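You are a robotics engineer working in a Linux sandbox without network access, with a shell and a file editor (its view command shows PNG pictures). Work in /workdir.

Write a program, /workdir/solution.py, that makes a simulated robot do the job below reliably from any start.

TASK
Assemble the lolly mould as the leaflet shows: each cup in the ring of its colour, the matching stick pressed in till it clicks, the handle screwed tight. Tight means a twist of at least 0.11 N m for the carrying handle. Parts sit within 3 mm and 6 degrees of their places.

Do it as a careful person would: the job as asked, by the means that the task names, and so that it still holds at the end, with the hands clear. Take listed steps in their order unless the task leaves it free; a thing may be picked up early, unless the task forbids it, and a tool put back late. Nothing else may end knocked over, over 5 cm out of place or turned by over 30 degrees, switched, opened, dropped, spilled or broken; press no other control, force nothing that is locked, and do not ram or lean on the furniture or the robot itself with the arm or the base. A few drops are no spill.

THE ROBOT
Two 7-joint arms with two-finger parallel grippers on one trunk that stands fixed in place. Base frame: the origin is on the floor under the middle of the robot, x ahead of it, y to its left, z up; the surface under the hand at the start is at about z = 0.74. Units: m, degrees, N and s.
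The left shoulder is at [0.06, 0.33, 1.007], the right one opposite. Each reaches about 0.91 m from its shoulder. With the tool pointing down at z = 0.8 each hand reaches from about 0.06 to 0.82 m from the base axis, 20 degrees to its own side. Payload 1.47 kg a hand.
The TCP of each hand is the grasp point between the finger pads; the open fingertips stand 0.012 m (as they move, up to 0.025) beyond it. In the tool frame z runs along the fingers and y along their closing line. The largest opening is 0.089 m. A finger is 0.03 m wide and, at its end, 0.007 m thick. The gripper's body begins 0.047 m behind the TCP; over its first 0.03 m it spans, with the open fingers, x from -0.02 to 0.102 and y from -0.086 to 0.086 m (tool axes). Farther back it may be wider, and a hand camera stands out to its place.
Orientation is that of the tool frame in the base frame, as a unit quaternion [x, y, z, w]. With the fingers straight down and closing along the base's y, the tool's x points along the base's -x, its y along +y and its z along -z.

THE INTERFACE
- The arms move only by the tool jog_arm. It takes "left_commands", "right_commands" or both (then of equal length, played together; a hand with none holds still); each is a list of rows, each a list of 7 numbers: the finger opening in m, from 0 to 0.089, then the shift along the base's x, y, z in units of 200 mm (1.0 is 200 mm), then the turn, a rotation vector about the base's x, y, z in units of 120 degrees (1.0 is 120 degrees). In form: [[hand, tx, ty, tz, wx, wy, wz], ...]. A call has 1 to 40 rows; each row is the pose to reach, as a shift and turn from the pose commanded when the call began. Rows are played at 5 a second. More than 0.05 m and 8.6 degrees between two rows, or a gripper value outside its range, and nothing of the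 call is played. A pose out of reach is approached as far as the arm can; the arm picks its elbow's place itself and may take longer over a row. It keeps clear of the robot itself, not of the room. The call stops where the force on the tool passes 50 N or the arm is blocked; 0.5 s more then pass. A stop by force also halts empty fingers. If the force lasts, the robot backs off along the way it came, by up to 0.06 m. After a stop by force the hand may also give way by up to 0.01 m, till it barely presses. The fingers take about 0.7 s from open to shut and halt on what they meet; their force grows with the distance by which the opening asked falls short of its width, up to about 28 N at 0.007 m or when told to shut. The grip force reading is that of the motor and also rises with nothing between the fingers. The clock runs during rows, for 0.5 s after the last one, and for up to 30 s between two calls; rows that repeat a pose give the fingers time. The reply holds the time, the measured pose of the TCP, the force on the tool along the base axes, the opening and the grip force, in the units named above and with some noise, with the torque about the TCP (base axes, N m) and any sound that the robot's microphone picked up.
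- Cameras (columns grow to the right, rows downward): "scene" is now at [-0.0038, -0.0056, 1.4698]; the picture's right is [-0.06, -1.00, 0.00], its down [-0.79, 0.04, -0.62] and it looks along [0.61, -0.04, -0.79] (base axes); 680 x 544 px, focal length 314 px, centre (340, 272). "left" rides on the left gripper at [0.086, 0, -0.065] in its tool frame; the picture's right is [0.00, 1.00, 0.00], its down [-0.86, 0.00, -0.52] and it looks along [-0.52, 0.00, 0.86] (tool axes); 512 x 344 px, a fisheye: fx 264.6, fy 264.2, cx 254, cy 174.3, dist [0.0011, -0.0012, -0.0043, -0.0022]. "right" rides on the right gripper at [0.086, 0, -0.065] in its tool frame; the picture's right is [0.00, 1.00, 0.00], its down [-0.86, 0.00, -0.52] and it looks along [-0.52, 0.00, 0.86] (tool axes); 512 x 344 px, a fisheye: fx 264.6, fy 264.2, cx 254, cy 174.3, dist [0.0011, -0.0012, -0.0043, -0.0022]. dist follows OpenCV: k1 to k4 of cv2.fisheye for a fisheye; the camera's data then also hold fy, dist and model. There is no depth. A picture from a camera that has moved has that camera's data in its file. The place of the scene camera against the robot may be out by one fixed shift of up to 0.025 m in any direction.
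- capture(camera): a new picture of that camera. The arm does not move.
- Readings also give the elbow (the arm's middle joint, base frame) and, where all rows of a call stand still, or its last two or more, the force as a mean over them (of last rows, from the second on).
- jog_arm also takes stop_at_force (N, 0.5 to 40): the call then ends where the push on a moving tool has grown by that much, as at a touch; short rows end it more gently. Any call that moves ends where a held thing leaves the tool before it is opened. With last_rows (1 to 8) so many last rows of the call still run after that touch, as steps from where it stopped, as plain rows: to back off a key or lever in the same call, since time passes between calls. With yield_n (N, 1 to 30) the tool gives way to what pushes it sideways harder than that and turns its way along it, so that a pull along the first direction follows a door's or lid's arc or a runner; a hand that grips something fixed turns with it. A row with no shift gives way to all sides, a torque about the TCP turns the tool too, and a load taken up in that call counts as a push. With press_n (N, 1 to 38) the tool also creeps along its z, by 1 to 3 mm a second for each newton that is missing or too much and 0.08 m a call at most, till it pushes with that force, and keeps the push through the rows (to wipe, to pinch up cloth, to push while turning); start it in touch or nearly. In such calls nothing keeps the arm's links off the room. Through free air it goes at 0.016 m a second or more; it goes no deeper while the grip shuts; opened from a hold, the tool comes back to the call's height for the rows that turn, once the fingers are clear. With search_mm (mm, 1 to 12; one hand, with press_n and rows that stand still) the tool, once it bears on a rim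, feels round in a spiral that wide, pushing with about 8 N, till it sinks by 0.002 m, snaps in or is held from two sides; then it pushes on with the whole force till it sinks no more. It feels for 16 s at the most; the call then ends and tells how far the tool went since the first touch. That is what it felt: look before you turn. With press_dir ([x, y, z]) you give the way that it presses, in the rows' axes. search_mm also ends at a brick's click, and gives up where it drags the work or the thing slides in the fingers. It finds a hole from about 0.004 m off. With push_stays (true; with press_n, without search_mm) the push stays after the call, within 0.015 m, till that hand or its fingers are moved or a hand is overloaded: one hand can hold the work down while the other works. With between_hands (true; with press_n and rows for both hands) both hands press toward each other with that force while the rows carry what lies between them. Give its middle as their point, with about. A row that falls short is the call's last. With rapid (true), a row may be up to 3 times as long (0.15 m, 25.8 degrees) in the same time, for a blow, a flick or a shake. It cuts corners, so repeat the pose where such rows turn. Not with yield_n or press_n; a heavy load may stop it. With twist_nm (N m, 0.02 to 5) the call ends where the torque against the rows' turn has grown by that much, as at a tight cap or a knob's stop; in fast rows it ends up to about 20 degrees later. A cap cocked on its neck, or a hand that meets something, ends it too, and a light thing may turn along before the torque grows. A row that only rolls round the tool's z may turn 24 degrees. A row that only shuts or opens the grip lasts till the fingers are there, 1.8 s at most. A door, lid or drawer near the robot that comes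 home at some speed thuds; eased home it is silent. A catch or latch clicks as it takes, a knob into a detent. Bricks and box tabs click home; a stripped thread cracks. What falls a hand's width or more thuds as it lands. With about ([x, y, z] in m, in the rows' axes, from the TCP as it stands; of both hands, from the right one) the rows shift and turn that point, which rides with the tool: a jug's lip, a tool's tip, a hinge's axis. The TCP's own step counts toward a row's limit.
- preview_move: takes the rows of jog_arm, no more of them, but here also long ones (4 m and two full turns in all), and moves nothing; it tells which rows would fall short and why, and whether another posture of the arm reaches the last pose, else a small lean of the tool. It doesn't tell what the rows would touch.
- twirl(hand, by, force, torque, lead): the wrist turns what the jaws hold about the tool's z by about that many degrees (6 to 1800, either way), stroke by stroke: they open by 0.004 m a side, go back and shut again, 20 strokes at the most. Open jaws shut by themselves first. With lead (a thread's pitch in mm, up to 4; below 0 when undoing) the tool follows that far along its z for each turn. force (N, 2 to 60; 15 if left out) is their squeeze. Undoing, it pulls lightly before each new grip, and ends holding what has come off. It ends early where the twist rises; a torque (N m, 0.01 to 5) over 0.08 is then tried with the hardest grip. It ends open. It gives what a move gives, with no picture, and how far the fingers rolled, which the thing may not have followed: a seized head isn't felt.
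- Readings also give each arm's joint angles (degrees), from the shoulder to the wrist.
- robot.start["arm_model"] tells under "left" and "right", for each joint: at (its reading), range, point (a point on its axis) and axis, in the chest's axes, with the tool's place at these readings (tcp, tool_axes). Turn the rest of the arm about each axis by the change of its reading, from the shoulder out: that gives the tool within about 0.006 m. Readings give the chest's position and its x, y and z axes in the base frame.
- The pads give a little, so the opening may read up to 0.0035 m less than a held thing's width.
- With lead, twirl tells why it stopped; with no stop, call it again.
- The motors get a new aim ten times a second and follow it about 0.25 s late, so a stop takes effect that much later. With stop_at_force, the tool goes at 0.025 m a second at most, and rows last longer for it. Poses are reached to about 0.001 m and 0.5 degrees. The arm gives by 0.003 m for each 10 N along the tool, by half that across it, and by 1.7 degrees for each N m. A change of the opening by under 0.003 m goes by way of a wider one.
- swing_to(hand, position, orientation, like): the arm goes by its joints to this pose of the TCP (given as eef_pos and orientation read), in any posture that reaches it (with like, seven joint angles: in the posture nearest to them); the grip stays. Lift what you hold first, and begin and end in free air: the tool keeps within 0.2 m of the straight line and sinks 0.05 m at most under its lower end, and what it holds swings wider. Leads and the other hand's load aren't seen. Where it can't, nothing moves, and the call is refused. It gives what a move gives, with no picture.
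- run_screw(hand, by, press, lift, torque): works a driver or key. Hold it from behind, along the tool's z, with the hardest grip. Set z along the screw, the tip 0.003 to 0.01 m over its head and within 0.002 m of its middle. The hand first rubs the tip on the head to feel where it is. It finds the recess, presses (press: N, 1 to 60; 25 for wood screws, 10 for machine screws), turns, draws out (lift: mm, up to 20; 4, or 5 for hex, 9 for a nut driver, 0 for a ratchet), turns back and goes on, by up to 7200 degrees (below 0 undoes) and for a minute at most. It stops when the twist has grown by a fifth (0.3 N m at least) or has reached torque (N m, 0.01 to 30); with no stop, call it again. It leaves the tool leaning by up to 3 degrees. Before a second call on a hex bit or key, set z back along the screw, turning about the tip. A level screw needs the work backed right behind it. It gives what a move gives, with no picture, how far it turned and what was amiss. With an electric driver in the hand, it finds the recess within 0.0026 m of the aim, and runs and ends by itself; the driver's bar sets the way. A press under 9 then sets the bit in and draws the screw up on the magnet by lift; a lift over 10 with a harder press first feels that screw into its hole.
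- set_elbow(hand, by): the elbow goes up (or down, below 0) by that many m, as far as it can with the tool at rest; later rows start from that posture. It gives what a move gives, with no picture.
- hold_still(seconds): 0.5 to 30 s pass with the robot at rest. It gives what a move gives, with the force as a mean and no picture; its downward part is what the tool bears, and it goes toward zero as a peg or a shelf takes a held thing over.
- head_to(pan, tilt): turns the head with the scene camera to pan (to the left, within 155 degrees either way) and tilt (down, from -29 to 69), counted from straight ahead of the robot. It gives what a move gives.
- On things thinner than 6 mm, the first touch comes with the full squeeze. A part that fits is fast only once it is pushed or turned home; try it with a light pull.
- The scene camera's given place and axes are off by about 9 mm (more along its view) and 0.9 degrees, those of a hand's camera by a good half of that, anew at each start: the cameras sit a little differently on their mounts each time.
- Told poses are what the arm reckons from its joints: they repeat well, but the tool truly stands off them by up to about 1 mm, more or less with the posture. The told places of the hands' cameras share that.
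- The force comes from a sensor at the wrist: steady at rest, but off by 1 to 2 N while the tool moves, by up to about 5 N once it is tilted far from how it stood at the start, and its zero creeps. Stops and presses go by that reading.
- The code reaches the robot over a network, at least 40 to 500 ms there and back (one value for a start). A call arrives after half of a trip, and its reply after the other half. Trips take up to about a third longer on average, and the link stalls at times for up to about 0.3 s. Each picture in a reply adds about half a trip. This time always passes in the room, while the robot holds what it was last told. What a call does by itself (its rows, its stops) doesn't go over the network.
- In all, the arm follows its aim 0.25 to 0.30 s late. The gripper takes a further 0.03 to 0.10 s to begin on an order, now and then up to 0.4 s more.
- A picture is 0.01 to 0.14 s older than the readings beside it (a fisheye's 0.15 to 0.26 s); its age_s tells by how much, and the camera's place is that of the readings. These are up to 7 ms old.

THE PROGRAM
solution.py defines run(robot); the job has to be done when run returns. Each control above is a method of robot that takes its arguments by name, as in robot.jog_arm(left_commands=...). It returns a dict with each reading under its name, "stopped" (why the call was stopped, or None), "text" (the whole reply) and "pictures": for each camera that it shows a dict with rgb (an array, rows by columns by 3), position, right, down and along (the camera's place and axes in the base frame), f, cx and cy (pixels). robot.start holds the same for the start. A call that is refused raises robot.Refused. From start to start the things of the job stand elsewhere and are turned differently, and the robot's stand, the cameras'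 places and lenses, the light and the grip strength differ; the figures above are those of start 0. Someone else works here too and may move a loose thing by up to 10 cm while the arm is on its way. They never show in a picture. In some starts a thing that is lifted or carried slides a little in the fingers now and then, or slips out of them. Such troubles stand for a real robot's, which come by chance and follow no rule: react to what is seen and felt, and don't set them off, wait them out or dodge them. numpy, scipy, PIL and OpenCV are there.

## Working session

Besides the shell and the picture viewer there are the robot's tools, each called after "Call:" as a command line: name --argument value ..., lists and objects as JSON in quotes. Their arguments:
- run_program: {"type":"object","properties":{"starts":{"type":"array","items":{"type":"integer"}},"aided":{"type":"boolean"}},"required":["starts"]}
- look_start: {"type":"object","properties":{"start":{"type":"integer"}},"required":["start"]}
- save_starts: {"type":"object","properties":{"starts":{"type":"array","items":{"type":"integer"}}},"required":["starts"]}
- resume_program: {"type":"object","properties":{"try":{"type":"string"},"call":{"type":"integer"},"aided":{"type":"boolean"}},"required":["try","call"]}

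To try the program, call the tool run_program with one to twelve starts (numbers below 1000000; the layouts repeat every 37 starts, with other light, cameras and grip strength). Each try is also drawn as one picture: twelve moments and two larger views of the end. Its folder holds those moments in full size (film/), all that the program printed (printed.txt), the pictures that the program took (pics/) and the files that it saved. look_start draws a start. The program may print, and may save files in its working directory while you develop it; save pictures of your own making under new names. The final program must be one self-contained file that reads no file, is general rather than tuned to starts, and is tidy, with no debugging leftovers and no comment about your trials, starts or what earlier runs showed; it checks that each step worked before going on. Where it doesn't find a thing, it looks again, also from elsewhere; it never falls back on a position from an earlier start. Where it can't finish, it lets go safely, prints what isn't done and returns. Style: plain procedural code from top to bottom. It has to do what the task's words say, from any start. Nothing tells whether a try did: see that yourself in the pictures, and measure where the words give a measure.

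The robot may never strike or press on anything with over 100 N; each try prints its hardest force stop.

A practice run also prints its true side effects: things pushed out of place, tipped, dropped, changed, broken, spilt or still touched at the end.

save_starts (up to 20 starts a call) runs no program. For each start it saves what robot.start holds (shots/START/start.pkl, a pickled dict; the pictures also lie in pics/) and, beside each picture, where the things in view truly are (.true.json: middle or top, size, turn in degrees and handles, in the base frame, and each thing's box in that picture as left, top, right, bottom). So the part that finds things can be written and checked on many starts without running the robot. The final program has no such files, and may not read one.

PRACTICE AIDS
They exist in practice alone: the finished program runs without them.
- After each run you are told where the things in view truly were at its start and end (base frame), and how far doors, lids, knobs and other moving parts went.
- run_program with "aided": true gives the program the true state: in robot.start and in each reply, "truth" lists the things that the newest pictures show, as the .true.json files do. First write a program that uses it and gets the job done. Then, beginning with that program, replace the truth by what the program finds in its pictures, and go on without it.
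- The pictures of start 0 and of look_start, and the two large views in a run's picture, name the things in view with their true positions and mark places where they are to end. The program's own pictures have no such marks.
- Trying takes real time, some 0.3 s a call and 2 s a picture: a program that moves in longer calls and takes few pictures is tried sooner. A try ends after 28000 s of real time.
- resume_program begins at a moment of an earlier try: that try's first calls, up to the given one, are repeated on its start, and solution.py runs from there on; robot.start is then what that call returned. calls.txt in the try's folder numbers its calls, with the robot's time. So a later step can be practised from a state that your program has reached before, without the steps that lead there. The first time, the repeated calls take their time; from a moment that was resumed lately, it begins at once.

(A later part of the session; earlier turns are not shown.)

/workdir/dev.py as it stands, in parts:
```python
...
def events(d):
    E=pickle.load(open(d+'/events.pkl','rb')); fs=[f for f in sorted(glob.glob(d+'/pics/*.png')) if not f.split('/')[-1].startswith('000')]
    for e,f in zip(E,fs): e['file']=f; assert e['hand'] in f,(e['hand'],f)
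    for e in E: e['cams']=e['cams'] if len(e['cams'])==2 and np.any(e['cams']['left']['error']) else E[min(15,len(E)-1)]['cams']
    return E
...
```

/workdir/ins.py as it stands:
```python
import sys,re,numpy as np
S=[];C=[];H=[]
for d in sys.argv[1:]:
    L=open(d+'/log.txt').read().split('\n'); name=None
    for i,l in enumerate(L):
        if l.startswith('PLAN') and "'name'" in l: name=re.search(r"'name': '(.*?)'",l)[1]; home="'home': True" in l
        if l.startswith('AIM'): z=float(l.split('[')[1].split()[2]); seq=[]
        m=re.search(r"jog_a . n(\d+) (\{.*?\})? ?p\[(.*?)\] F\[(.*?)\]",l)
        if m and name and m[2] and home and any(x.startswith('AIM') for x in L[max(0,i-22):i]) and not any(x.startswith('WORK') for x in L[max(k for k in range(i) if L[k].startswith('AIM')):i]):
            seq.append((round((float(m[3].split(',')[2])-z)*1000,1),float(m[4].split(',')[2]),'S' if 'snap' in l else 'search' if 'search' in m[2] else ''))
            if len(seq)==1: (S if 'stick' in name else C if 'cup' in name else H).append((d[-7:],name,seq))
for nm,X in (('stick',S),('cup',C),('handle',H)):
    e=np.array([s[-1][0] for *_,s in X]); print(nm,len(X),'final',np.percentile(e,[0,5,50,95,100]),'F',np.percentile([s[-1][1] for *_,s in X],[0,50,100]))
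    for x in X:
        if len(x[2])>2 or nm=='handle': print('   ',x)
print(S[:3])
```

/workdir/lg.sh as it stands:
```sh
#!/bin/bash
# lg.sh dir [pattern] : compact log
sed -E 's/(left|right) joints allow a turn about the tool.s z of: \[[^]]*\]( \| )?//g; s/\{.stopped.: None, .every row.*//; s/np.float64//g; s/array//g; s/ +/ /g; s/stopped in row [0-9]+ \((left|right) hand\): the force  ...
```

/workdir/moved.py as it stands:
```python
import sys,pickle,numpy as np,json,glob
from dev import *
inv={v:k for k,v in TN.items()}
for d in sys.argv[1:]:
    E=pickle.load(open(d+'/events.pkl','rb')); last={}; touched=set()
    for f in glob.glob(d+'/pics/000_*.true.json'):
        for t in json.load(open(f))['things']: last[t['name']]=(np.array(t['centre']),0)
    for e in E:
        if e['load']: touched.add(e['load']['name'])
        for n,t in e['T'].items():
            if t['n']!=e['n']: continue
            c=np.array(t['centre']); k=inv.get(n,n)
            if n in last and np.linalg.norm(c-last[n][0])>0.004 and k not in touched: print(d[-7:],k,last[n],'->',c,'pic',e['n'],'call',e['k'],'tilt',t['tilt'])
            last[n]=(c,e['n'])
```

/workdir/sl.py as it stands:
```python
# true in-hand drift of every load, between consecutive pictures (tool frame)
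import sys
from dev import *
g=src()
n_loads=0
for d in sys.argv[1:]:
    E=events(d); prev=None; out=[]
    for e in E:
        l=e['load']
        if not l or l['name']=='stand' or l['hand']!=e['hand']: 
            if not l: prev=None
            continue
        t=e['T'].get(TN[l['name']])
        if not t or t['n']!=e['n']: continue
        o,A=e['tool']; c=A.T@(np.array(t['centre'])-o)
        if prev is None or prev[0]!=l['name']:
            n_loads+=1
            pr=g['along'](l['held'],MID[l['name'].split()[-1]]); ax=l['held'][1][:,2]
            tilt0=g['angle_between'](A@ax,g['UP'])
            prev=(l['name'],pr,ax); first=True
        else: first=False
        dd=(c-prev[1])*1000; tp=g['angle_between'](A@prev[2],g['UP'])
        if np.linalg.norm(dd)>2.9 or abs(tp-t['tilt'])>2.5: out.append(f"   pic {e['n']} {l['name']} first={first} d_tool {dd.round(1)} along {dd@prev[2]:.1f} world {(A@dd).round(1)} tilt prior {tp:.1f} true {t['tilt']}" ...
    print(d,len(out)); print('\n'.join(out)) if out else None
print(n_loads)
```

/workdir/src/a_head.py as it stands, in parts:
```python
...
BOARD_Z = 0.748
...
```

```bash
cd /workdir; for d in runs/012_*; do echo $d; grep -E "^LOAD|SETBACK" $d/log.txt | grep -vE "moved \[0\. 0\. 0\.\]" | sed -E 's/ +/ /g; s/axis \[[^]]*\] \[[^]]*\]//; s/last like.*//' | cut -c1-170; done
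```

```text
runs/012_start10
LOAD blue cup like 0.35 0.69 moved [-0.8 -0.3 -4.4]  tilt 0.2 ERR [-0.1 -0.8 -0.4] ttilt 1 | prior [ 0.5 -0.1 -4.7] ttilt 1
SETBACK the blue cup can't be put in the way it is held now 
runs/012_start11
LOAD orange stick like 0.3 0.43 moved [ 2.5 -0.2 -1.6]  tilt 0.1 ERR [0.6 1.3 2.4] ttilt 0 | prior [ 0. -0.3 -0.1] ttilt 0
SETBACK no way was found to bring in the handle 
SETBACK the handle didn't go in 
SETBACK the handle didn't go in 
LOAD handle like 0.24 0.79 moved [-16. 0.1 -12.2]  tilt 12.0 ERR [0.2 0.3 0.8] ttilt 12 | prior [ 8.7 0.7 -1.2] ttilt 12
runs/012_start15
SETBACK the blue cup slipped out of the fingers 
SETBACK the orange cup didn't go in 
SETBACK the orange cup didn't go in 
SETBACK the orange cup slipped out of the fingers 
runs/012_start16
LOAD blue stick like 0.13 0.48 moved [ 1. -0.2 -2. ]  tilt 2.6 ERR [0.1 0.3 0.4] ttilt 3 | prior [ 0.2 0.1 -1.8] ttilt 3
runs/012_start18
SETBACK the fingers didn't close on the handle 
SETBACK the fingers didn't close on the handle 
SETBACK no way was found to bring in the handle 
SETBACK the fingers didn't close on the handle 
SETBACK the fingers didn't close on the handle 
SETBACK the fingers didn't close on the handle 
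SETBACK no way was found to bring in the handle 
runs/012_start20
LOAD blue cup like 0.5 0.8 moved [11.9 -0.1 5.5]  tilt 9.9 ERR [4.2 4. 0.9] ttilt 1 | prior [-0.3 -0.2 -1.1] ttilt 1
SETBACK the blue cup didn't go in 
LOAD blue cup like 0.42 0.93 moved [-13.8 0.1 -6.4]  tilt 11.0 ERR [-0.7 -0. -1.9] ttilt 11 | prior [ 5.2 4.6 -0.8] ttilt 11
LOAD orange stick like 0.4 0.69 moved [-1.2 0.4 0.2]  tilt 6.4 ERR [-3. -2.5 -0.6] ttilt 0 | prior [-2.3 -1.5 -0.1] ttilt 0
LOAD orange stick like 0.2 0.39 moved [ 3.2 0. -5.6]  tilt 0.2 ERR [-1.6 -0.6 5.3] ttilt 6 | prior [-2.8 -1.3 -1. ] ttilt 6
SETBACK the orange stick can't be put in the way it is held now 
SETBACK no way was found to bring in the orange stick 
LOAD red stick like 0.28 0.42 moved [ 3.2 0.2 -1.7]  tilt 0.3 ERR [0.7 0.3 3.1] ttilt 0 | prior [-0.9 -1.2 0.3] ttilt 0
runs/012_start21
LOAD green cup like 0.4 0.59 moved [-7.5 0.4 0.1]  tilt 4.2 ERR [-3.5 -2.6 -3.1] ttilt 0 | prior [ 0.1 0.3 -1.4] ttilt 0
SETBACK the green cup didn't go in 
SETBACK the green cup didn't go in 
LOAD purple stick like 0.31 0.74 moved [7.4 0. 4.5]  tilt 10.8 ERR [ 3.7 7.9 -0.3] ttilt 0 | prior [-0.5 0.4 -0.9] ttilt 0
SETBACK the purple stick can't be put in the way it is held now 
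LOAD purple stick like 0.3 0.76 moved [-7.5 -0.1 -4.8]  tilt 11.0 ERR [-0.8 -0. -0.5] ttilt 11 | prior [ 5.4 6.2 -1.7] ttilt 11
LOAD purple stick like 0.32 0.73 moved [8. 0.1 4.5]  tilt 11.3 ERR [6.6 6.4 0.3] ttilt 0 | prior [ 0.2 -0.1 -0.7] ttilt 0
SETBACK the purple stick missed its cup 
LOAD purple stick like 0.31 0.74 moved [-8.6 -0.3 -4.7]  tilt 12.8 ERR [-0.6 0.1 0.1] ttilt 12 | prior [ 6.4 6.9 -0.6] ttilt 12
LOAD purple stick like 0.23 0.72 moved [6.9 0.2 4.3]  tilt 10.6 ERR [4.9 5.6 0.3] ttilt 0 | prior [-0.8 -0.1 -0.5] ttilt 0
SETBACK the purple stick missed its cup 
LOAD purple stick like 0.34 0.75 moved [-7.8 0.1 -4.3]  tilt 11.5 ERR [-0.7 -0.2 -1. ] ttilt 12 | prior [ 5.4 6.3 -1.5] ttilt 12
LOAD purple stick like 0.26 0.69 moved [5.9 0.4 4.4]  tilt 9.8 ERR [ 5.5 4.4 -1.3] ttilt 0 | prior [ 0.1 -0.7 -1.4] ttilt 0
SETBACK the purple stick missed its cup 
LOAD purple stick like 0.27 0.76 moved [-8.3 -0.3 -3.9]  tilt 12.1 ERR [-0.6 -0.6 -3. ] ttilt 12 | prior [ 6. 5.8 -2.5] ttilt 12
LOAD purple stick like 0.36 0.76 moved [ 9.5 0.2 -5.6]  tilt 0.5 ERR [2.5 1.6 7.5] ttilt 0 | prior [-0.1 -0.9 -3. ] ttilt 0
SETBACK the purple stick can't be put in the way it is held now 
LOAD purple stick like 0.14 0.42 moved [-5.7 -0. 1.5]  tilt 70.8 ERR [-2.1 1.1 1. ] ttilt 70 | prior [-6.9 4.2 -0.6] ttilt 70
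SETBACK the purple stick isn't where it was 
SETBACK the purple stick isn't where it was 
SETBACK the purple stick isn't where it was 
runs/012_start23
SETBACK the yellow cup slipped out of the fingers 
LOAD orange stick like 0.3 0.45 moved [ 3.7 -0.3 -2.7]  tilt 0.1 ERR [0.4 3. 3.5] ttilt 0 | prior [-0.5 0.9 -0.5] ttilt 0
runs/012_start3
LOAD orange stick like 0.49 0.73 moved [ 1.5 -0.2 -4. ]  tilt 4.6 ERR [-0.7 0.9 4.8] ttilt 0 | prior [-1.1 0.3 0.5] ttilt 0
runs/012_start4
LOAD yellow cup like 0.57 0.79 moved [ 2.1 -1. -3.4]  tilt 1.5 ERR [ 0.4 -0.2 -0.5] ttilt 1 | prior [ 0.7 -0.6 -4.5] ttilt 1
LOAD blue stick like 0.3 0.49 moved [ 0.2 1.4 -2. ]  tilt 5.2 ERR [-1.5 -1.5 2.1] ttilt 0 | prior [-1.6 -0.1 0.1] ttilt 0
runs/012_start5
LOAD handle like 0.41 0.72 moved [ 0.7 1.1 -0.3]  tilt 0.2 ERR [-6.7 -4.9 -1.7] ttilt 12 | prior [-7.7 -4.5 -2. ] ttilt 12
SETBACK the handle didn't go in 
SETBACK the handle didn't go in 
SETBACK the handle isn't where it was 
runs/012_start6
LOAD yellow cup like 0.49 0.76 moved [12.9 -0.9 5.9]  tilt 9.6 ERR [6.2 0.9 1.5] ttilt 1 | prior [-0.5 -0.9 -0.7] ttilt 1
LOAD yellow cup like 0.42 0.68 moved [-14.4 0.6 -4.3]  tilt 9.4 ERR [-2.1 -0.6 -2.5] ttilt 10 | prior [5.8 1.4 0.6] ttilt 10
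```

```bash
cd /workdir; head -1 runs/012_start21/log.txt; ./lg.sh runs/012_start21 'PLAN|SETBACK|WORK|find purple|purple stick \[|TRACK purple|pic' 250 | tail -62 | grep -v "pic" ; python3 - <<'E'
from dev import *
E=events('runs/012_start21')
for e in E[83:]:
    T=e['T']; t=T['purple lolly stick']
    if t['n']==e['n'] and abs(e['tool'][0][2]-0.9)<0.02: print(e['n'],e['hand'],e['file'],t, e['things'].get('purple stick'))
E
```

```text
CWD /workdir/runs/012_start21
PLAN 12 {'cost': (2.27), 'name': 'purple stick', 'hand': 'right', 'grasp': ([ 0.3992, 0.2012, 0.7718, 147.425 , -30. ]), 'hold': 0.041, 'misfits': 0, 'place': ([ 0.724 , 0.0657, 0.872 , 60.7942, 41.1687]), 
SETBACK the purple stick isn't where it was last like 0.06714194345838291 sup 0.12840709044064721
WORK BGORYbgopry cpu 100
 find purple stick 0.89 [0.4188 0.1858 0.7614]
 purple stick [0.4188 0.1858 0.7614] tilt 108.5 ERR [-1.2 0.8 -0.6] ttilt 109
WORK BGORYbgopry cpu 117
PLAN 0 None
PLAN 0 None
PLAN 59 {'cost': (14.89), 'name': 'purple stick', 'hand': 'right', 'grasp': ([ 0.3855, 0.2059, 0.7706, -31.01 , 20. ]), 'hold': 0.041, 'misfits': 0, 'place': ([ 0.4126, -0.0002, 0.7897, -0.8551, -17.5318]), 
TRACK purple stick 0.83 [0.419 0.1856 0.7607] tilt 108.6 ERR [-1. 0.6 -1.3] ttilt 109
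WORK BGORYbgopry cpu 120
PLAN 26 {'cost': (4.04), 'name': 'purple stick', 'hand': 'left', 'grasp': ([ 0.3989, -0.0005, 0.772 , -0.7918, 35. ]), 'hold': 0.041, 'misfits': 0, 'place': ([ 0.7239, 0.066 , 0.872 , 98.3108, -36.0572]), 
SETBACK the purple stick isn't where it was last like 0.8344638586703614 sup 0.6477414962487216
WORK BGORYbgopry cpu 121
 find purple stick 0.89 [0.429 0.0009 0.7614]
 purple stick [0.429 0.0009 0.7614] tilt 108.5 ERR [-1. 0.9 -0.6] ttilt 109
WORK BGORYbgopry cpu 139
PLAN 0 None
PLAN 0 None
PLAN 31 {'cost': (14.94), 'name': 'purple stick', 'hand': 'left', 'grasp': ([ 0.3905, 0.0058, 0.767 , -7.2492, 0. ]), 'hold': 0.041, 'misfits': 0, 'place': ([ 0.4103, 0.1989, 0.7868, -5.9245, -37.5369]), 
TRACK purple stick 0.88 [0.4286 0.0011 0.7608] tilt 108.7 ERR [-1.4 1.1 -1.2] ttilt 109
WORK BGORYbgopry cpu 143
PLAN 10 None
PLAN 14 {'cost': (6.42), 'name': 'purple stick', 'hand': 'right', 'grasp': ([ 0.3983, 0.2 , 0.7718, -5.8048, 30. ]), 'hold': 0.041, 'misfits': 0, 'place': ([ 0.7239, 0.0658, 0.872 , -104.196 , -41.2093]), 
SETBACK the purple stick isn't where it was last like 0.30381506225695 sup 0.30381506225695
86 right runs/012_start21/pics/406_right.png {'name': 'purple lolly stick', 'centre': [0.42, 0.185, 0.762], 'size': [0.042, 0.042, 0.102], 'yaw': 86.0, 'tilt': 109, 'foot_top_z': [0.718, 0.807], 'n': 86} (array([0.4319, 0.1803, 0.7586]), array([[ 0.2724,  0.5382, -0.7976],
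       [-0.1731,  0.8428,  0.5096],
       [ 0.9465, -0.0008,  0.3228]]))
101 right runs/012_start21/pics/448_right.png {'name': 'purple lolly stick', 'centre': [0.42, 0.185, 0.762], 'size': [0.042, 0.042, 0.102], 'yaw': 86.0, 'tilt': 109, 'foot_top_z': [0.718, 0.807], 'n': 101} (array([0.4188, 0.1858, 0.7614]), array([[-0.5152, -0.2725, -0.8126],
       [-0.8571,  0.1636,  0.4885],
       [-0.0001,  0.9481, -0.3178]]))
104 left runs/012_start21/pics/468_left.png {'name': 'purple lolly stick', 'centre': [0.43, 0.0, 0.762], 'size': [0.042, 0.042, 0.102], 'yaw': 109.0, 'tilt': 109, 'foot_top_z': [0.718, 0.807], 'n': 104} (array([ 0.4377, -0.001 ,  0.7587]), array([[ 0.0145, -0.3246, -0.9458],
       [ 0.9999,  0.0064,  0.0131],
       [ 0.0018, -0.9458,  0.3246]]))
119 left runs/012_start21/pics/506_left.png {'name': 'purple lolly stick', 'centre': [0.43, 0.0, 0.762], 'size': [0.042, 0.042, 0.102], 'yaw': 109.0, 'tilt': 109, 'foot_top_z': [0.718, 0.807], 'n': 119} (array([0.429 , 0.0009, 0.7614]), array([[-0.1251, -0.3158, -0.9405],
       [-0.9921,  0.0368,  0.1196],
       [-0.0032,  0.9481, -0.3179]]))
122 right runs/012_start21/pics/546_right.png {'name': 'purple lolly stick', 'centre': [0.428, 0.196, 0.762], 'size': [0.042, 0.042, 0.102], 'yaw': 109.0, 'tilt': 109, 'foot_top_z': [0.718, 0.807], 'n': 122} (array([0.437 , 0.1961, 0.7586]), array([[ 0.0991, -0.3211, -0.9418],
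       [ 0.9951,  0.0264,  0.0957],
       [-0.0059, -0.9467,  0.3221]]))
```

```bash
cd /workdir; ./lg.sh runs/012_start18 '.' 210 | awk '/PLAN.*handle/{p=1} p{print}' | grep -E "PLAN|TRACK|SETBACK|sf5|r n2 |l n2 |handle \[" | head -40
```

```text
PLAN 6 {'cost': (20.54), 'name': 'handle', 'hand': 'right', 'grasp': ([ 0.875 , -0.3134, 0.7791, 28.9123, 35. ]), 'hold': 0.025, 'misfits': 0, 'place': ([ 0.4741, 0.0925, 0.7775, 152.07 , 37.0208]), 
TRACK handle 0.69 [ 0.9009 -0.2996 0.7516] tilt 86.9 ERR [-0.1 0.4 0.6] ttilt 85
 #292 t556 r n9 sf5 p[0.8753, -0.3139, 0.7794] F[-0.3, 0.1, 1.0] T-0.02 g0.0296 e1.05 j[-14, 73, 25, 50, -4, 31, -38] 
 #293 t557 r n2 p[0.8767, -0.3143, 0.7837] F[-0.5, -0.1, 4.9] T-0.04 g0.0 e1.05 j[-14, 72, 25, 50, -4, 31, -38] 
 #294 t559 r n2 p[0.8766, -0.3143, 0.7838] F[-0.4, 0.2, 0.5] T-0.03 g0.03 e1.05 j[-14, 72, 25, 50, -4, 31, -38] 
SETBACK the fingers didn't close on the handle last like 0.6884342195222114 sup 0.6884342195222114
 handle [ 0.9018 -0.2991 0.7512] tilt 85.7 ERR [-0.2 -0.1 0.2] ttilt 85
PLAN 0 None
PLAN 0 None
PLAN 6 {'cost': (20.04), 'name': 'handle', 'hand': 'right', 'grasp': ([ 0.8766, -0.3133, 0.7791, 29.276 , 35. ]), 'hold': 0.025, 'misfits': 0, 'place': ([ 0.4735, 0.0928, 0.7792, 152.07 , 35.6889]), 
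TRACK handle 0.78 [ 0.9015 -0.2991 0.7509] tilt 85.6 ERR [-0.5 -0.1 -0.1] ttilt 85
 #328 t636 r n9 sf5 p[0.877, -0.3131, 0.7794] F[-0.5, 0.0, 0.8] T-0.02 g0.0296 e1.03 j[-19, 77, 40, 48, -25, 34, -30] 
 #329 t637 r n2 p[0.8781, -0.3142, 0.7837] F[-1.2, -0.1, 5.3] T-0.02 g0.0 e1.03 j[-19, 77, 40, 48, -24, 34, -30] 
 #330 t639 r n2 p[0.878, -0.3143, 0.7839] F[-0.3, 0.3, 0.6] T-0.04 g0.03 e1.03 j[-19, 77, 40, 48, -24, 34, -30] 
SETBACK the fingers didn't close on the handle last like 0.7798195723257554 sup 0.7798195723257554
 handle [ 0.9024 -0.2995 0.7522] tilt 86.6 ERR [-0.6 0.5 0.2] ttilt 85
PLAN 0 None
PLAN 0 None
PLAN 6 None
SETBACK no way was found to bring in the handle last like 0.691501392957138 sup 0.691501392957138
 handle [ 0.9023 -0.2997 0.752 ] tilt 85.7 ERR [-0.7 0.3 0. ] ttilt 85
PLAN 0 None
PLAN 0 None
PLAN 25 {'cost': (19.22), 'name': 'handle', 'hand': 'right', 'grasp': ([ 0.8769, -0.3134, 0.7791, 28.3981, 35. ]), 'hold': 0.025, 'misfits': 0, 'place': ([ 0.4735, 0.0928, 0.7783, 152.07 , 35.702 ]), 
TRACK handle 0.75 [ 0.9031 -0.2999 0.7515] tilt 85.6 ERR [ 0.1 0.1 -0.5] ttilt 85
 #396 t784 r n10 sf5 p[0.877, -0.3136, 0.7783] F[-0.2, 0.1, 0.8] T-0.02 g0.0296 e1.04 j[-16, 74, 30, 50, -11, 30, -34] 
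 #397 t786 r n2 p[0.8783, -0.3145, 0.7833] F[-1.3, -0.7, 5.5] T-0.02 g0.0 e1.04 j[-16, 74, 30, 50, -11, 31, -34] 
 #398 t787 r n2 p[0.8784, -0.3141, 0.7829] F[-0.7, 0.0, 0.7] T-0.03 g0.03 e1.04 j[-16, 74, 30, 50, -11, 31, -34] 
SETBACK the fingers didn't close on the handle last like 0.7462798713615773 sup 0.7462798713615773
 handle [ 0.9085 -0.3094 0.7512] tilt 85.6 ERR [-0.5 0.6 0.2] ttilt 85
PLAN 0 None
PLAN 0 None
PLAN 6 {'cost': (19.07), 'name': 'handle', 'hand': 'right', 'grasp': ([ 0.8823, -0.3217, 0.7791, 25.1075, 35. ]), 'hold': 0.025, 'misfits': 0, 'place': ([ 0.4735, 0.0929, 0.7792, 152.07 , 35.6075]), 
TRACK handle 0.53 [ 0.908 -0.3086 0.7513] tilt 85.7 ERR [-1. 1.4 0.3] ttilt 85
 #433 t863 r n10 sf5 p[0.8816, -0.3201, 0.7787] F[-0.7, 0.1, 0.9] T-0.03 g0.0304 e1.03 j[-20, 78, 42, 48, -35, 32, -18] 
 #434 t865 r n2 p[0.882, -0.3202, 0.7835] F[-0.7, 0.1, 5.9] T-0.02 g0.0 e1.03 j[-21, 78, 42, 49, -35, 31, -17] 
 #435 t866 r n2 p[0.8818, -0.32, 0.7836] F[-0.6, 0.4, 0.8] T-0.05 g0.03 e1.03 j[-21, 78, 42, 49, -35, 31, -17] 
SETBACK the fingers didn't close on the handle last like 0.5296392853226508 sup 0.5296392853226508
 handle [ 0.9147 -0.322 0.7535] tilt 88.9 ERR [ 0.7 -2. 2.5] ttilt 85
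PLAN 0 None
```

```bash
cd /workdir; cat src/c_find.py; cat p4.py
```

```text
# ---------------------------------------------------------------- finding things

def carve(views, low, high):
    """A lattice over a box and, for each look, the share of views that show it at each point."""
    lattice = box_points(low, high, VOXEL).astype(np.float32)
    points = lattice.reshape(len(lattice), -1, 3)
    looks = (*COLOURS, "black")
    shares = {look: np.zeros(points.shape[:2], np.float32) for look in looks}
    count = np.zeros(points.shape[:2], np.float32)
    for view in views:
        pixels, seen = project(view, points)
        count += seen
        for look in looks:
            shares[look] += seen * sample(view["maps"][look], pixels)
    return lattice, {look: (share / np.maximum(count + 0.3, 2.3)).reshape(lattice.shape[:3])
                     for look, share in shares.items()}


def find_board(views):
    """The pose of the white board: the rectangle of its size that holds the most white."""
    points = box_points((0.15, -0.75, BOARD_Z), (1.1, 0.75, BOARD_Z), VOXEL)[:, :, 0]
    white, count = np.zeros((2, *points.shape[:2]), np.float32)
    for view in views:
        pixels, seen = project(view, points)
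        white += seen * (sample(view["maps"]["white"], pixels) - sample(view["maps"]["wood"], pixels))
        count += seen
    offsets = box_points((-0.24, -0.44, 0), (0.24, 0.44, 0), VOXEL)[:, :, 0]
    best = (-np.inf, None)
    for turn in np.arange(-12, 12.1, 0.75):
        axes = spin(np.radians(turn) * UP)
        inset = (BOARD_HALF - abs(offsets @ axes)[..., :2]).min(axis=2)
        border = np.sign(inset) * (abs(inset) < 0.025)
        score = cv2.filter2D(white / (count + 0.3), -1, border, borderType=cv2.BORDER_CONSTANT)
        if score.max() > best[0]:
            best = (score.max(), (points.reshape(-1, 3)[score.argmax()], axes))
    return best[1]


def find_stand(volume):
    """A rough pose of the stand: where six rings of the right colours lie round a circle."""
    lattice, shares = volume
    radius = np.linalg.norm(box_points((-0.032, -0.032, 0), (0.032, 0.032, 0), VOXEL)[:, :, 0], axis=2)
    band = abs(radius - 0.02) < 0.005
    ring = band / band.sum() - 0.7 * ~band / (~band).sum()
    levels = [abs(lattice[0, 0, :, 2] - BOARD_Z - z) < 0.008 for z in (CUP_SEAT - 0.002, RING_TOP - 0.006)]
    heat = {colour: np.sqrt(sum(cv2.filter2D(shares[colour][:, :, level].max(axis=2), -1, ring).clip(0)
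                                for level in levels)) for colour in COLOURS}
    best = (-np.inf, None)
    for turn in range(0, 360, 5):
        axes = spin(np.radians(turn) * UP)
        score = sum(ndimage.shift(heat[colour], -(axes @ ring_offset(colour))[:2] / VOXEL, order=1)
                    for colour in COLOURS)
        if score.max() > best[0]:
            place = lattice[:, :, 0].reshape(-1, 3)[score.argmax()]
            best = (score.max(), (np.r_[place[:2], BOARD_Z], axes))
    return best[1]


def peaks(volume, look, count):
    """The middles of the biggest lumps of a look."""
    lattice, shares = volume
    lumps = ndimage.gaussian_filter(shares[look] ** 3, 0.011 / VOXEL)
    tops = np.argwhere((lumps == ndimage.maximum_filter(lumps, 9)) & (lumps > 0.04))
    tops = tops[np.argsort(-lumps[tuple(tops.T)])[:count]]
    return lattice[tuple(tops.T)].astype(float)


def mould(name):
    """Points in and just round a part, with weights that reward filling it and no more."""
    points = box_points((-0.03, -0.03, -0.011), (0.03, 0.03, 0.091), 0.006).reshape(-1, 3)
    depth = np.full(len(points), -np.inf)
    for _, _, profile in pieces(name):
        half = 1000 * np.array(profile[1:-1], np.float32)
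        whole = np.vstack([half, half[::-1] * np.float32([-1, 1])])
        depth = np.maximum(depth, [cv2.pointPolygonTest(whole, (np.hypot(x, y), z), True)
                                   for x, y, z in 1000 * points])
    inside, around = depth > 0, (depth < -3) & (depth > -8)
    weights = inside / inside.sum() - 0.7 * around / around.sum()
    return points[inside | around], weights[inside | around]


def lump_poses(name, volume, peak):
    """The poses in which a part best fills the lump at a peak: upright, and either way round."""
    lattice, shares = volume
    points, weights = mould(name)
    middle = np.average(points[:, 2], weights=weights.clip(0)) * UP
    places = peak + box_points((-0.014, -0.014, -0.021), (0.014, 0.014, 0.014), 0.007).reshape(-1, 3)
    slopes = (0.06, 1) if kind_of(name) == "cup" else (-0.36, 0.36, 1)
    directions = [UP, -UP] + [heading(turn) + slope * UP for slope in slopes for turn in range(0, 360, 15)]
    rated = []
    for axes in map(axes_along, directions):
        cells = ((places[:, None] + (points - middle) @ axes.T - lattice[0, 0, 0]) / VOXEL).round()
        cells = cells.astype(int).clip(0, np.array(lattice.shape[:3]) - 1)
        scores = shares[name.split()[0]][cells[..., 0], cells[..., 1], cells[..., 2]] ** 2 @ weights
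        rated.append((scores.max(), (places[scores.argmax()] - axes @ middle, axes)))
    others = [pose for _, pose in sorted(rated[1:], key=lambda entry: -entry[0])]
    turned = next(pose for pose in others if pose[1][:, 2] @ others[0][1][:, 2] < 0)
    return [rated[0][1], others[0], turned]


def handle_poses(views, knob):
    """The poses in which the handle's rod best meets edges, given the middle of its knob."""
    directions = [UP]
    if knob[2] < BOARD_Z + 0.08:
        directions += [-UP] + [heading(turn) + 0.09 * UP for turn in range(0, 360, 5)]
    if knob[2] > BOARD_Z + 0.03:  # it may lean on something
        directions += [heading(turn) + slope * UP for slope in (0.09, 0.5, 1.2, 3) for turn in range(0, 360, 10)]
    poses = [(knob - 0.098 * unit(direction), axes_along(direction)) for direction in directions]
    return sorted(poses, key=lambda pose: -support(pieces("handle"), pose, views, slack=3))[:4]


def inset(board, point):
    """How far inside the board's edge a point lies."""
    return (BOARD_HALF - abs(board[1].T @ (point - board[0]))[:2]).min()


def ground(board, point):
    return BOARD_Z if inset(board, point) > -0.004 else TABLE_Z


def lowest(name, pose):
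    """The height of a part's lowest point."""
    slant = np.hypot(*pose[1][:2, 2])
    return min(along(pose, height)[2] - radius * slant
               for *_, profile in bare_pieces(name) for radius, height in profile)


def is_upright(pose):
    return angle_between(pose[1][:, 2], UP) < 8


def at_rest(name, pose, board):
    """The nearest pose in which a part rests on the ground or, an upright stick, in the block."""
    if is_upright(pose):
        pose = (along(pose, 0.05) - 0.05 * UP, np.eye(3))
        if kind_of(name) == "stick":
            return np.r_[pose[0][:2], BLOCK_Z], pose[1]
    return pose[0] + (ground(board, along(pose, 0.02)) - lowest(name, pose)) * UP, pose[1]


def settle(name, pose, views, board):
    """A part's pose near a rough one, resting if the pictures allow that, and its likeness."""
    shape = pieces(name)
    loose = fit(shape, pose, views, LOOSE_PLAY)
    resting = fit(shape, at_rest(name, pose, board), views, resting_play(pose))
    return max((resting, likeness(shape, resting, views)), (loose, 0.8 * likeness(shape, loose, views)),
               key=lambda entry: entry[1])


def nearest_views(views, point):
    near = [view for view in views if project(view, point)[1]]
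    return sorted(near, key=lambda view: np.linalg.norm(eye(view)[0] - point))[:5]


def find_part(name, views, volume, board, home, taken):
    """The best-supported pose of a cup, a stick or the handle, and its likeness.

    It is sought at its `home` and in the lumps of its colour that aren't at one of the `taken` points.
    """
    shape = pieces(name)
    guesses = [(home, nearest_views(views, along(home, 0.04)))]
    for peak in peaks(volume, shape[0][0], 6):
        near = nearest_views(views, peak)
        if len(near) > 1 and all(np.linalg.norm(peak - point) > 0.03 for point in taken):
            poses = handle_poses(near, peak) if name == "handle" else lump_poses(name, volume, peak)
            guesses += [(pose, near) for pose in poses]
    pose, _, near = max(((*settle(name, pose, near, board), near) for pose, near in guesses),
                        key=lambda entry: entry[1])
    poses = [pose]
    if kind_of(name) == "cup" and not is_upright(pose):  # its ends look much alike
        poses.append((along(pose, CUP_HEIGHT), axes_along(-pose[1][:, 2])))
    return max((settle(name, fit(shape, pose, near, LOOSE_PLAY), near, board) for pose in poses),
               key=lambda entry: entry[1])


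def resting_play(pose):
    """How far a resting thing's pose can be out: little in height, and hardly in tilt if it stands."""
    if abs(pose[1][2, 2]) > 0.99:
        return 0.01, 0.01, 0.0004, 0.3, 0.3, 10
    return 0.01, 0.01, 0.002, 2, 2, 10


# planner against randomly dropped parts
import os; os.environ['OMP_NUM_THREADS']='1'; os.environ['OPENBLAS_NUM_THREADS']='1'
from p1 import *
import multiprocessing as mp
def one(seed):
    rng=np.random.default_rng(seed); job=jobfor(int(rng.choice([0,3,4,12,13,16,18,20,21]))); th=job['things']
    s=stand_spot(job)
    if s is not None: th['stand']=(s,th['stand'][1])
    kind=['cup','stick','handle'][seed%3]; n='handle' if kind=='handle' else f'{rng.choice(COLOURS)} {kind}'
    done=[c for c in CUPS if c!=n and (kind!='cup' or rng.random()<.5)]+[c for c in STICKS if c!=n and (kind=='handle' or kind=='stick' and rng.random()<.5)]
    for d in done: job['done'].add(d); th[d]=home_pose(d,th['stand'])
    bl=obstacles(job,[n])
    while True:
        c=np.array([rng.uniform(.27,.9),rng.uniform(-.5,.45),.75]); tilt=LYING_TILT[kind] if kind!='stick' or rng.random()<.7 else 107
        a=heading(rng.uniform(0,360))*np.sin(np.radians(tilt))+np.cos(np.radians(tilt))*UP
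        if kind=='cup' and rng.random()<.08: a=-UP
        p=(c-MID[kind]*a,axes_along(a)); p=(p[0]+(ground(job['board'],c)-lowest(n,p))*UP,p[1]); cs=np.array(columns(n,p))
        gap=(np.hypot(cs[:,:1]-bl[:,0],cs[:,1:2]-bl[:,1])-bl[:,2]-cs[:,2:3]).min()
        if gap>0: break
    th[n]=p; o=f'{seed} {kind} at {c[:2].round(2)} axis {bearing(a):.0f}/{angle_between(a,UP):.0f} gap {gap*1000:.0f}:'; t0=time.time(); ok=False
    for _ in range(9):
        p=choose_plan(job,[n])
        if p is None:
            job['impasses']+=1; o+=' -'
            if job['impasses']>3: break
            continue
        job['impasses']=0
        th[n]=compose(tool_pose(p['place']),p['held'])
        o+=f" {p['hand'][0].upper()}{p['cost']:.0f}"+('H' if p['home'] else 'l' if p['goal'][1] else 's')
        if p['home']: ok=True; break
        if p['goal'][1]: th[n]=at_rest(n,th[n],job['board'])
    return ok,o+f' {time.time()-t0:.0f}s'
if __name__=='__main__':
    with mp.Pool(2) as P: R=P.map(one,range(int(sys.argv[1]),int(sys.argv[2])),1)
    print(sum(r[0] for r in R),'of',len(R))
    for ok,o in R:
        if not ok or len(o.split(':')[1].split())>4 or len(sys.argv)>3: print('ok  ' if ok else 'FAIL',o)
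    print(collections.Counter((o.split()[1],''.join(w[-1] for w in o.split(':')[1].split()[:-1])) for ok,o in R))
```

```bash
cd /workdir; cp -r src src_v3; cat ed.py; cat p1.py | head -40; python3 moved.py runs/012_* | head -20; grep -c search_mm runs/01[12]*/log.txt | tr '\n' ' '; python3 ins.py runs/012_* | tail -30
```

```text
def sub(f,a,b,n=1):
    f='/workdir/src/'+[x for x in ('a_head.py','b_vision.py','c_find.py','d_motion.py','e_plan.py','f_task.py') if x[0]==f][0] if len(f)==1 else f
    s=open(f).read(); assert s.count(a)>=1,(f,a); assert n==0 or s.count(a)==1,('many',a); open(f,'w').write(s.replace(a,b))
def func(f,name,new):
    import re
    f='/workdir/src/'+[x for x in ('a_head.py','b_vision.py','c_find.py','d_motion.py','e_plan.py','f_task.py') if x[0]==f][0]
    s=open(f).read(); m=re.search(r'^def '+name+r'\(.*?(?=^\S(?<![)\]])|\Z)',s[:],re.S|re.M); 
    i=s.index('def '+name+'('); assert i==0 or s[i-1]=='\n'
    m=re.compile(r'\n\n\n(?=\S)|\n*\Z').search(s,i)
    open(f,'w').write(s[:i]+new.strip('\n')+s[m.start():] if new.strip() else s[:i]+s[m.end():])
from dev import *
import time,sys,collections
globals().update(G:=src('a','b','c','d','e'))
np.set_printoptions(precision=3,suppress=True,linewidth=170)
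TN={'stand':'lolly stand','handle':'carrying handle',**{f'{c} {k}':f'{c} lolly {k}' for c in COLOURS for k in('stick','cup')}}
MID={'stand':.0385,'cup':.04,'stick':0,'handle':.054}
G['take_turn']=lambda *a:0; G['park']=lambda *a:0; G['can_visit']=lambda *a:True
BD={6:(.691,.02),7:(.691,-.03),11:(.692,.011),15:(.641,-.11),22:(.677,-.037)}
def jobfor(i):
    T=truth(i); th={}
    bc=np.array((T['white backdrop board']['centre'][:2] if 'white backdrop board' in T else BD[i]),float)
    board=(np.r_[bc,BOARD_Z],np.eye(3))
    for n,m in TN.items():
        if m not in T:
            if 'stick' in n:
                o={'r':(.035,.032),'b':(-.025,.032),'y':(-.085,.032),'p':(.035,-.032),'g':(-.025,-.032),'o':(-.085,-.032)}[n[0]]; th[n]=(np.r_[bc+(-.005,-.225)+o,.81],np.eye(3))
            continue
        t=T[m]; c=np.array(t['centre']); A=spin(np.radians(t['yaw']+180)*UP)
        if t['tilt']>45:
            d=np.sign(c[0]-bc[0]); a=heading(t['yaw']+90); a*=np.sign(a[0])*d; A=axes_along(a+.07*UP)
        th[n]=(c-MID[kind_of(n)]*A[:,2],A)
    return dict(things=th,board=board,block=block_columns(board,[th[s] for s in STICKS]),impasses=0,done=set(),load=None,setbacks=collections.Counter())
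for i in map(int,sys.argv[1:] if __name__=='__main__' else []):
    job=jobfor(i); t0=time.time(); o=f'{i}:'; th=job['things']
    for grp in (CUPS,STICKS,['handle']):
        for _ in range(20):
            todo=[n for n in grp if n in th and n not in job['done']]
            if not todo: break
            s=stand_spot(job)
            if s is None: o+=' [nospot]'
            elif np.hypot(*(s-th['stand'][0])[:2])>.004:
                o+=f" [drag {((s-th['stand'][0])[:2]*100).round()}]"; th['stand']=(s,th['stand'][1])
                for n in job['done']: th[n]=home_pose(n,th['stand'])
            p=choose_plan(job,todo)
            if p is None: o+=f' FAIL{todo}'; break
            n=p['name']; th[n]=compose(tool_pose(p['place']),relative(tool_pose(p['grasp']),th[n]))
            if p['home']: job['done'].add(n)
            elif p['goal'][1]: th[n]=at_rest(n,th[n],job['board'])
            if p['cost']>3.5 or not p['home']: o+=f" {n[0]}{kind_of(n)[0]}{p['hand'][0].upper()}{p['cost']:.1f}h{p['hold']*1000:.0f}({p['grasp'][3]-outward(p['hand'],p['grasp']):.0f},{p['grasp'][4]:.0f}>{p['place'][3]-outward(p['hand'],p['place']):.0f},{p['place'][4]:.0f})"+('' if p['home'] else f"@{p['goal'][0][:2]}")
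    print(o,f'{time.time()-t0:.0f}s',flush=True)
start11 stand (array([0.692, 0.011, 0.787]), 15) -> [0.651 0.042 0.787] pic 16 call 45 tilt 0
start18 stand (array([ 0.716, -0.089,  0.787]), 15) -> [ 0.687 -0.109  0.787] pic 16 call 46 tilt 0
start18 handle (array([ 0.903, -0.3  ,  0.752]), 113) -> [ 0.909 -0.31   0.751] pic 114 call 402 tilt 85
start18 handle (array([ 0.909, -0.31 ,  0.751]), 128) -> [ 0.914 -0.32   0.751] pic 129 call 439 tilt 85
start18 handle (array([ 0.914, -0.32 ,  0.751]), 143) -> [ 0.919 -0.329  0.752] pic 144 call 477 tilt 85
start20 stand (array([0.566, 0.084, 0.787]), 27) -> [0.607 0.085 0.787] pic 28 call 69 tilt 0
start21 stand (array([0.684, 0.036, 0.787]), 15) -> [0.665 0.056 0.787] pic 16 call 48 tilt 0
start23 yellow cup (array([0.681, 0.178, 0.788]), 27) -> [0.686 0.172 0.788] pic 28 call 115 tilt 0
_start5 stand (array([0.519, 0.001, 0.787]), 15) -> [0.561 0.004 0.787] pic 16 call 49 tilt 0
runs/011_start0/log.txt:0 runs/011_start1/log.txt:1 runs/011_start12/log.txt:0 runs/011_start13/log.txt:0 runs/011_start14/log.txt:0 runs/011_start17/log.txt:0 runs/011_start18/log.txt:0 runs/011_start19/log.txt:0 runs/011_start2/log.txt:0 runs/011_start23/log.txt:0 runs/011_start7/log.txt:0 runs/011_start8/log.txt:1 runs/012_start10/log.txt:0 runs/012_start11/log.txt:0 runs/012_start15/log.txt:0 runs/012_start16/log.txt:0 runs/012_start18/log.txt:0 runs/012_start20/log.txt:1 runs/012_start21/log.txt:0 runs/012_start23/log.txt:0 runs/012_start3/log.txt:0 runs/012_start4/log.txt:1 runs/012_start5/log.txt:0 runs/012_start6/log.txt:0 stick 74 final [-1.   -0.3   0.    8.58 54.  ] F [-0.4   7.65 10.5 ]
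    ('start20', 'orange stick', [(7.8, 1.3, ''), (6.8, 2.4, ''), (5.4, 2.7, 'S'), (6.5, 1.3, ''), (9.1, 1.0, '')])
    ('start20', 'red stick', [(7.7, 0.4, ''), (2.9, 9.9, 'S'), (3.7, 0.9, ''), (3.7, 0.9, ''), (3.6, 1.2, ''), (4.1, -0.2, ''), (6.5, 0.3, ''), (4.7, -0.3, ''), (3.5, 1.0, ''), (3.7, 1.7, ''), (6.1, 0.2, '')])
    ('start23', 'orange stick', [(8.2, -0.8, ''), (3.4, 9.5, 'S'), (3.7, 0.0, ''), (3.6, 0.2, ''), (3.8, -1.3, ''), (3.9, -0.5, ''), (4.5, -1.1, ''), (7.3, -1.0, ''), (3.8, 0.1, ''), (3.8, 0.3, ''), (4.5, -0.4, '')])
    ('_start3', 'orange stick', [(7.7, -0.2, ''), (5.2, 0.1, 'S'), (8.3, -0.2, '')])
    ('_start4', 'blue stick', [(8.2, -0.4, ''), (2.5, 10.4, ''), (2.3, 1.5, 'S')])
cup 77 final [-2.7  -1.36 -0.2   1.04 55.4 ] F [-0.7  0.3  1.2]
    ('_start4', 'yellow cup', [(8.6, -0.9, ''), (2.8, -1.6, ''), (2.4, -1.7, ''), (2.5, -1.7, ''), (2.4, -0.3, ''), (3.6, -1.8, ''), (2.4, -0.7, ''), (3.1, -2.2, ''), (2.0, -0.7, '')])
handle 15 final [-4.8  -4.59  0.4   1.7   1.7 ] F [-2.  -0.2  1.3]
    ('start10', 'handle', [(7.4, -0.3, ''), (0.4, -2.0, '')])
    ('start11', 'handle', [(7.3, -1.9, ''), (-3.5, -1.6, '')])
    ('start11', 'handle', [(7.8, -1.6, ''), (-3.4, -1.6, '')])
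    ('start11', 'handle', [(8.0, -1.0, ''), (0.1, 0.2, '')])
    ('start15', 'handle', [(7.2, -0.9, ''), (0.1, 0.9, '')])
    ('start16', 'handle', [(8.5, -0.5, ''), (1.7, -0.3, '')])
    ('start18', 'handle', [(7.7, 0.5, ''), (1.1, 1.3, '')])
    ('start20', 'handle', [(7.8, -0.3, ''), (0.4, -0.1, '')])
    ('start23', 'handle', [(8.5, -2.0, ''), (5.9, -0.8, ''), (1.7, -1.4, '')])
    ('_start3', 'handle', [(8.0, -0.7, ''), (0.4, -0.2, '')])
    ('_start4', 'handle', [(7.8, -0.6, ''), (0.0, -1.1, '')])
    ('_start5', 'handle', [(8.7, 0.0, ''), (-4.8, 0.0, '')])
    ('_start5', 'handle', [(8.2, -0.1, ''), (-4.5, -0.2, '')])
    ('_start5', 'handle', [(7.5, -0.7, ''), (1.2, -0.5, '')])
    ('_start6', 'handle', [(7.8, -0.5, ''), (0.5, 0.3, '')])
[('start10', 'blue stick', [(6.9, 0.2, ''), (-0.2, 7.8, 'S')]), ('start10', 'green stick', [(8.7, 0.6, ''), (0.0, 8.9, 'S')]), ('start10', 'purple stick', [(7.7, 0.3, ''), (0.1, 8.0, 'S')])]
```

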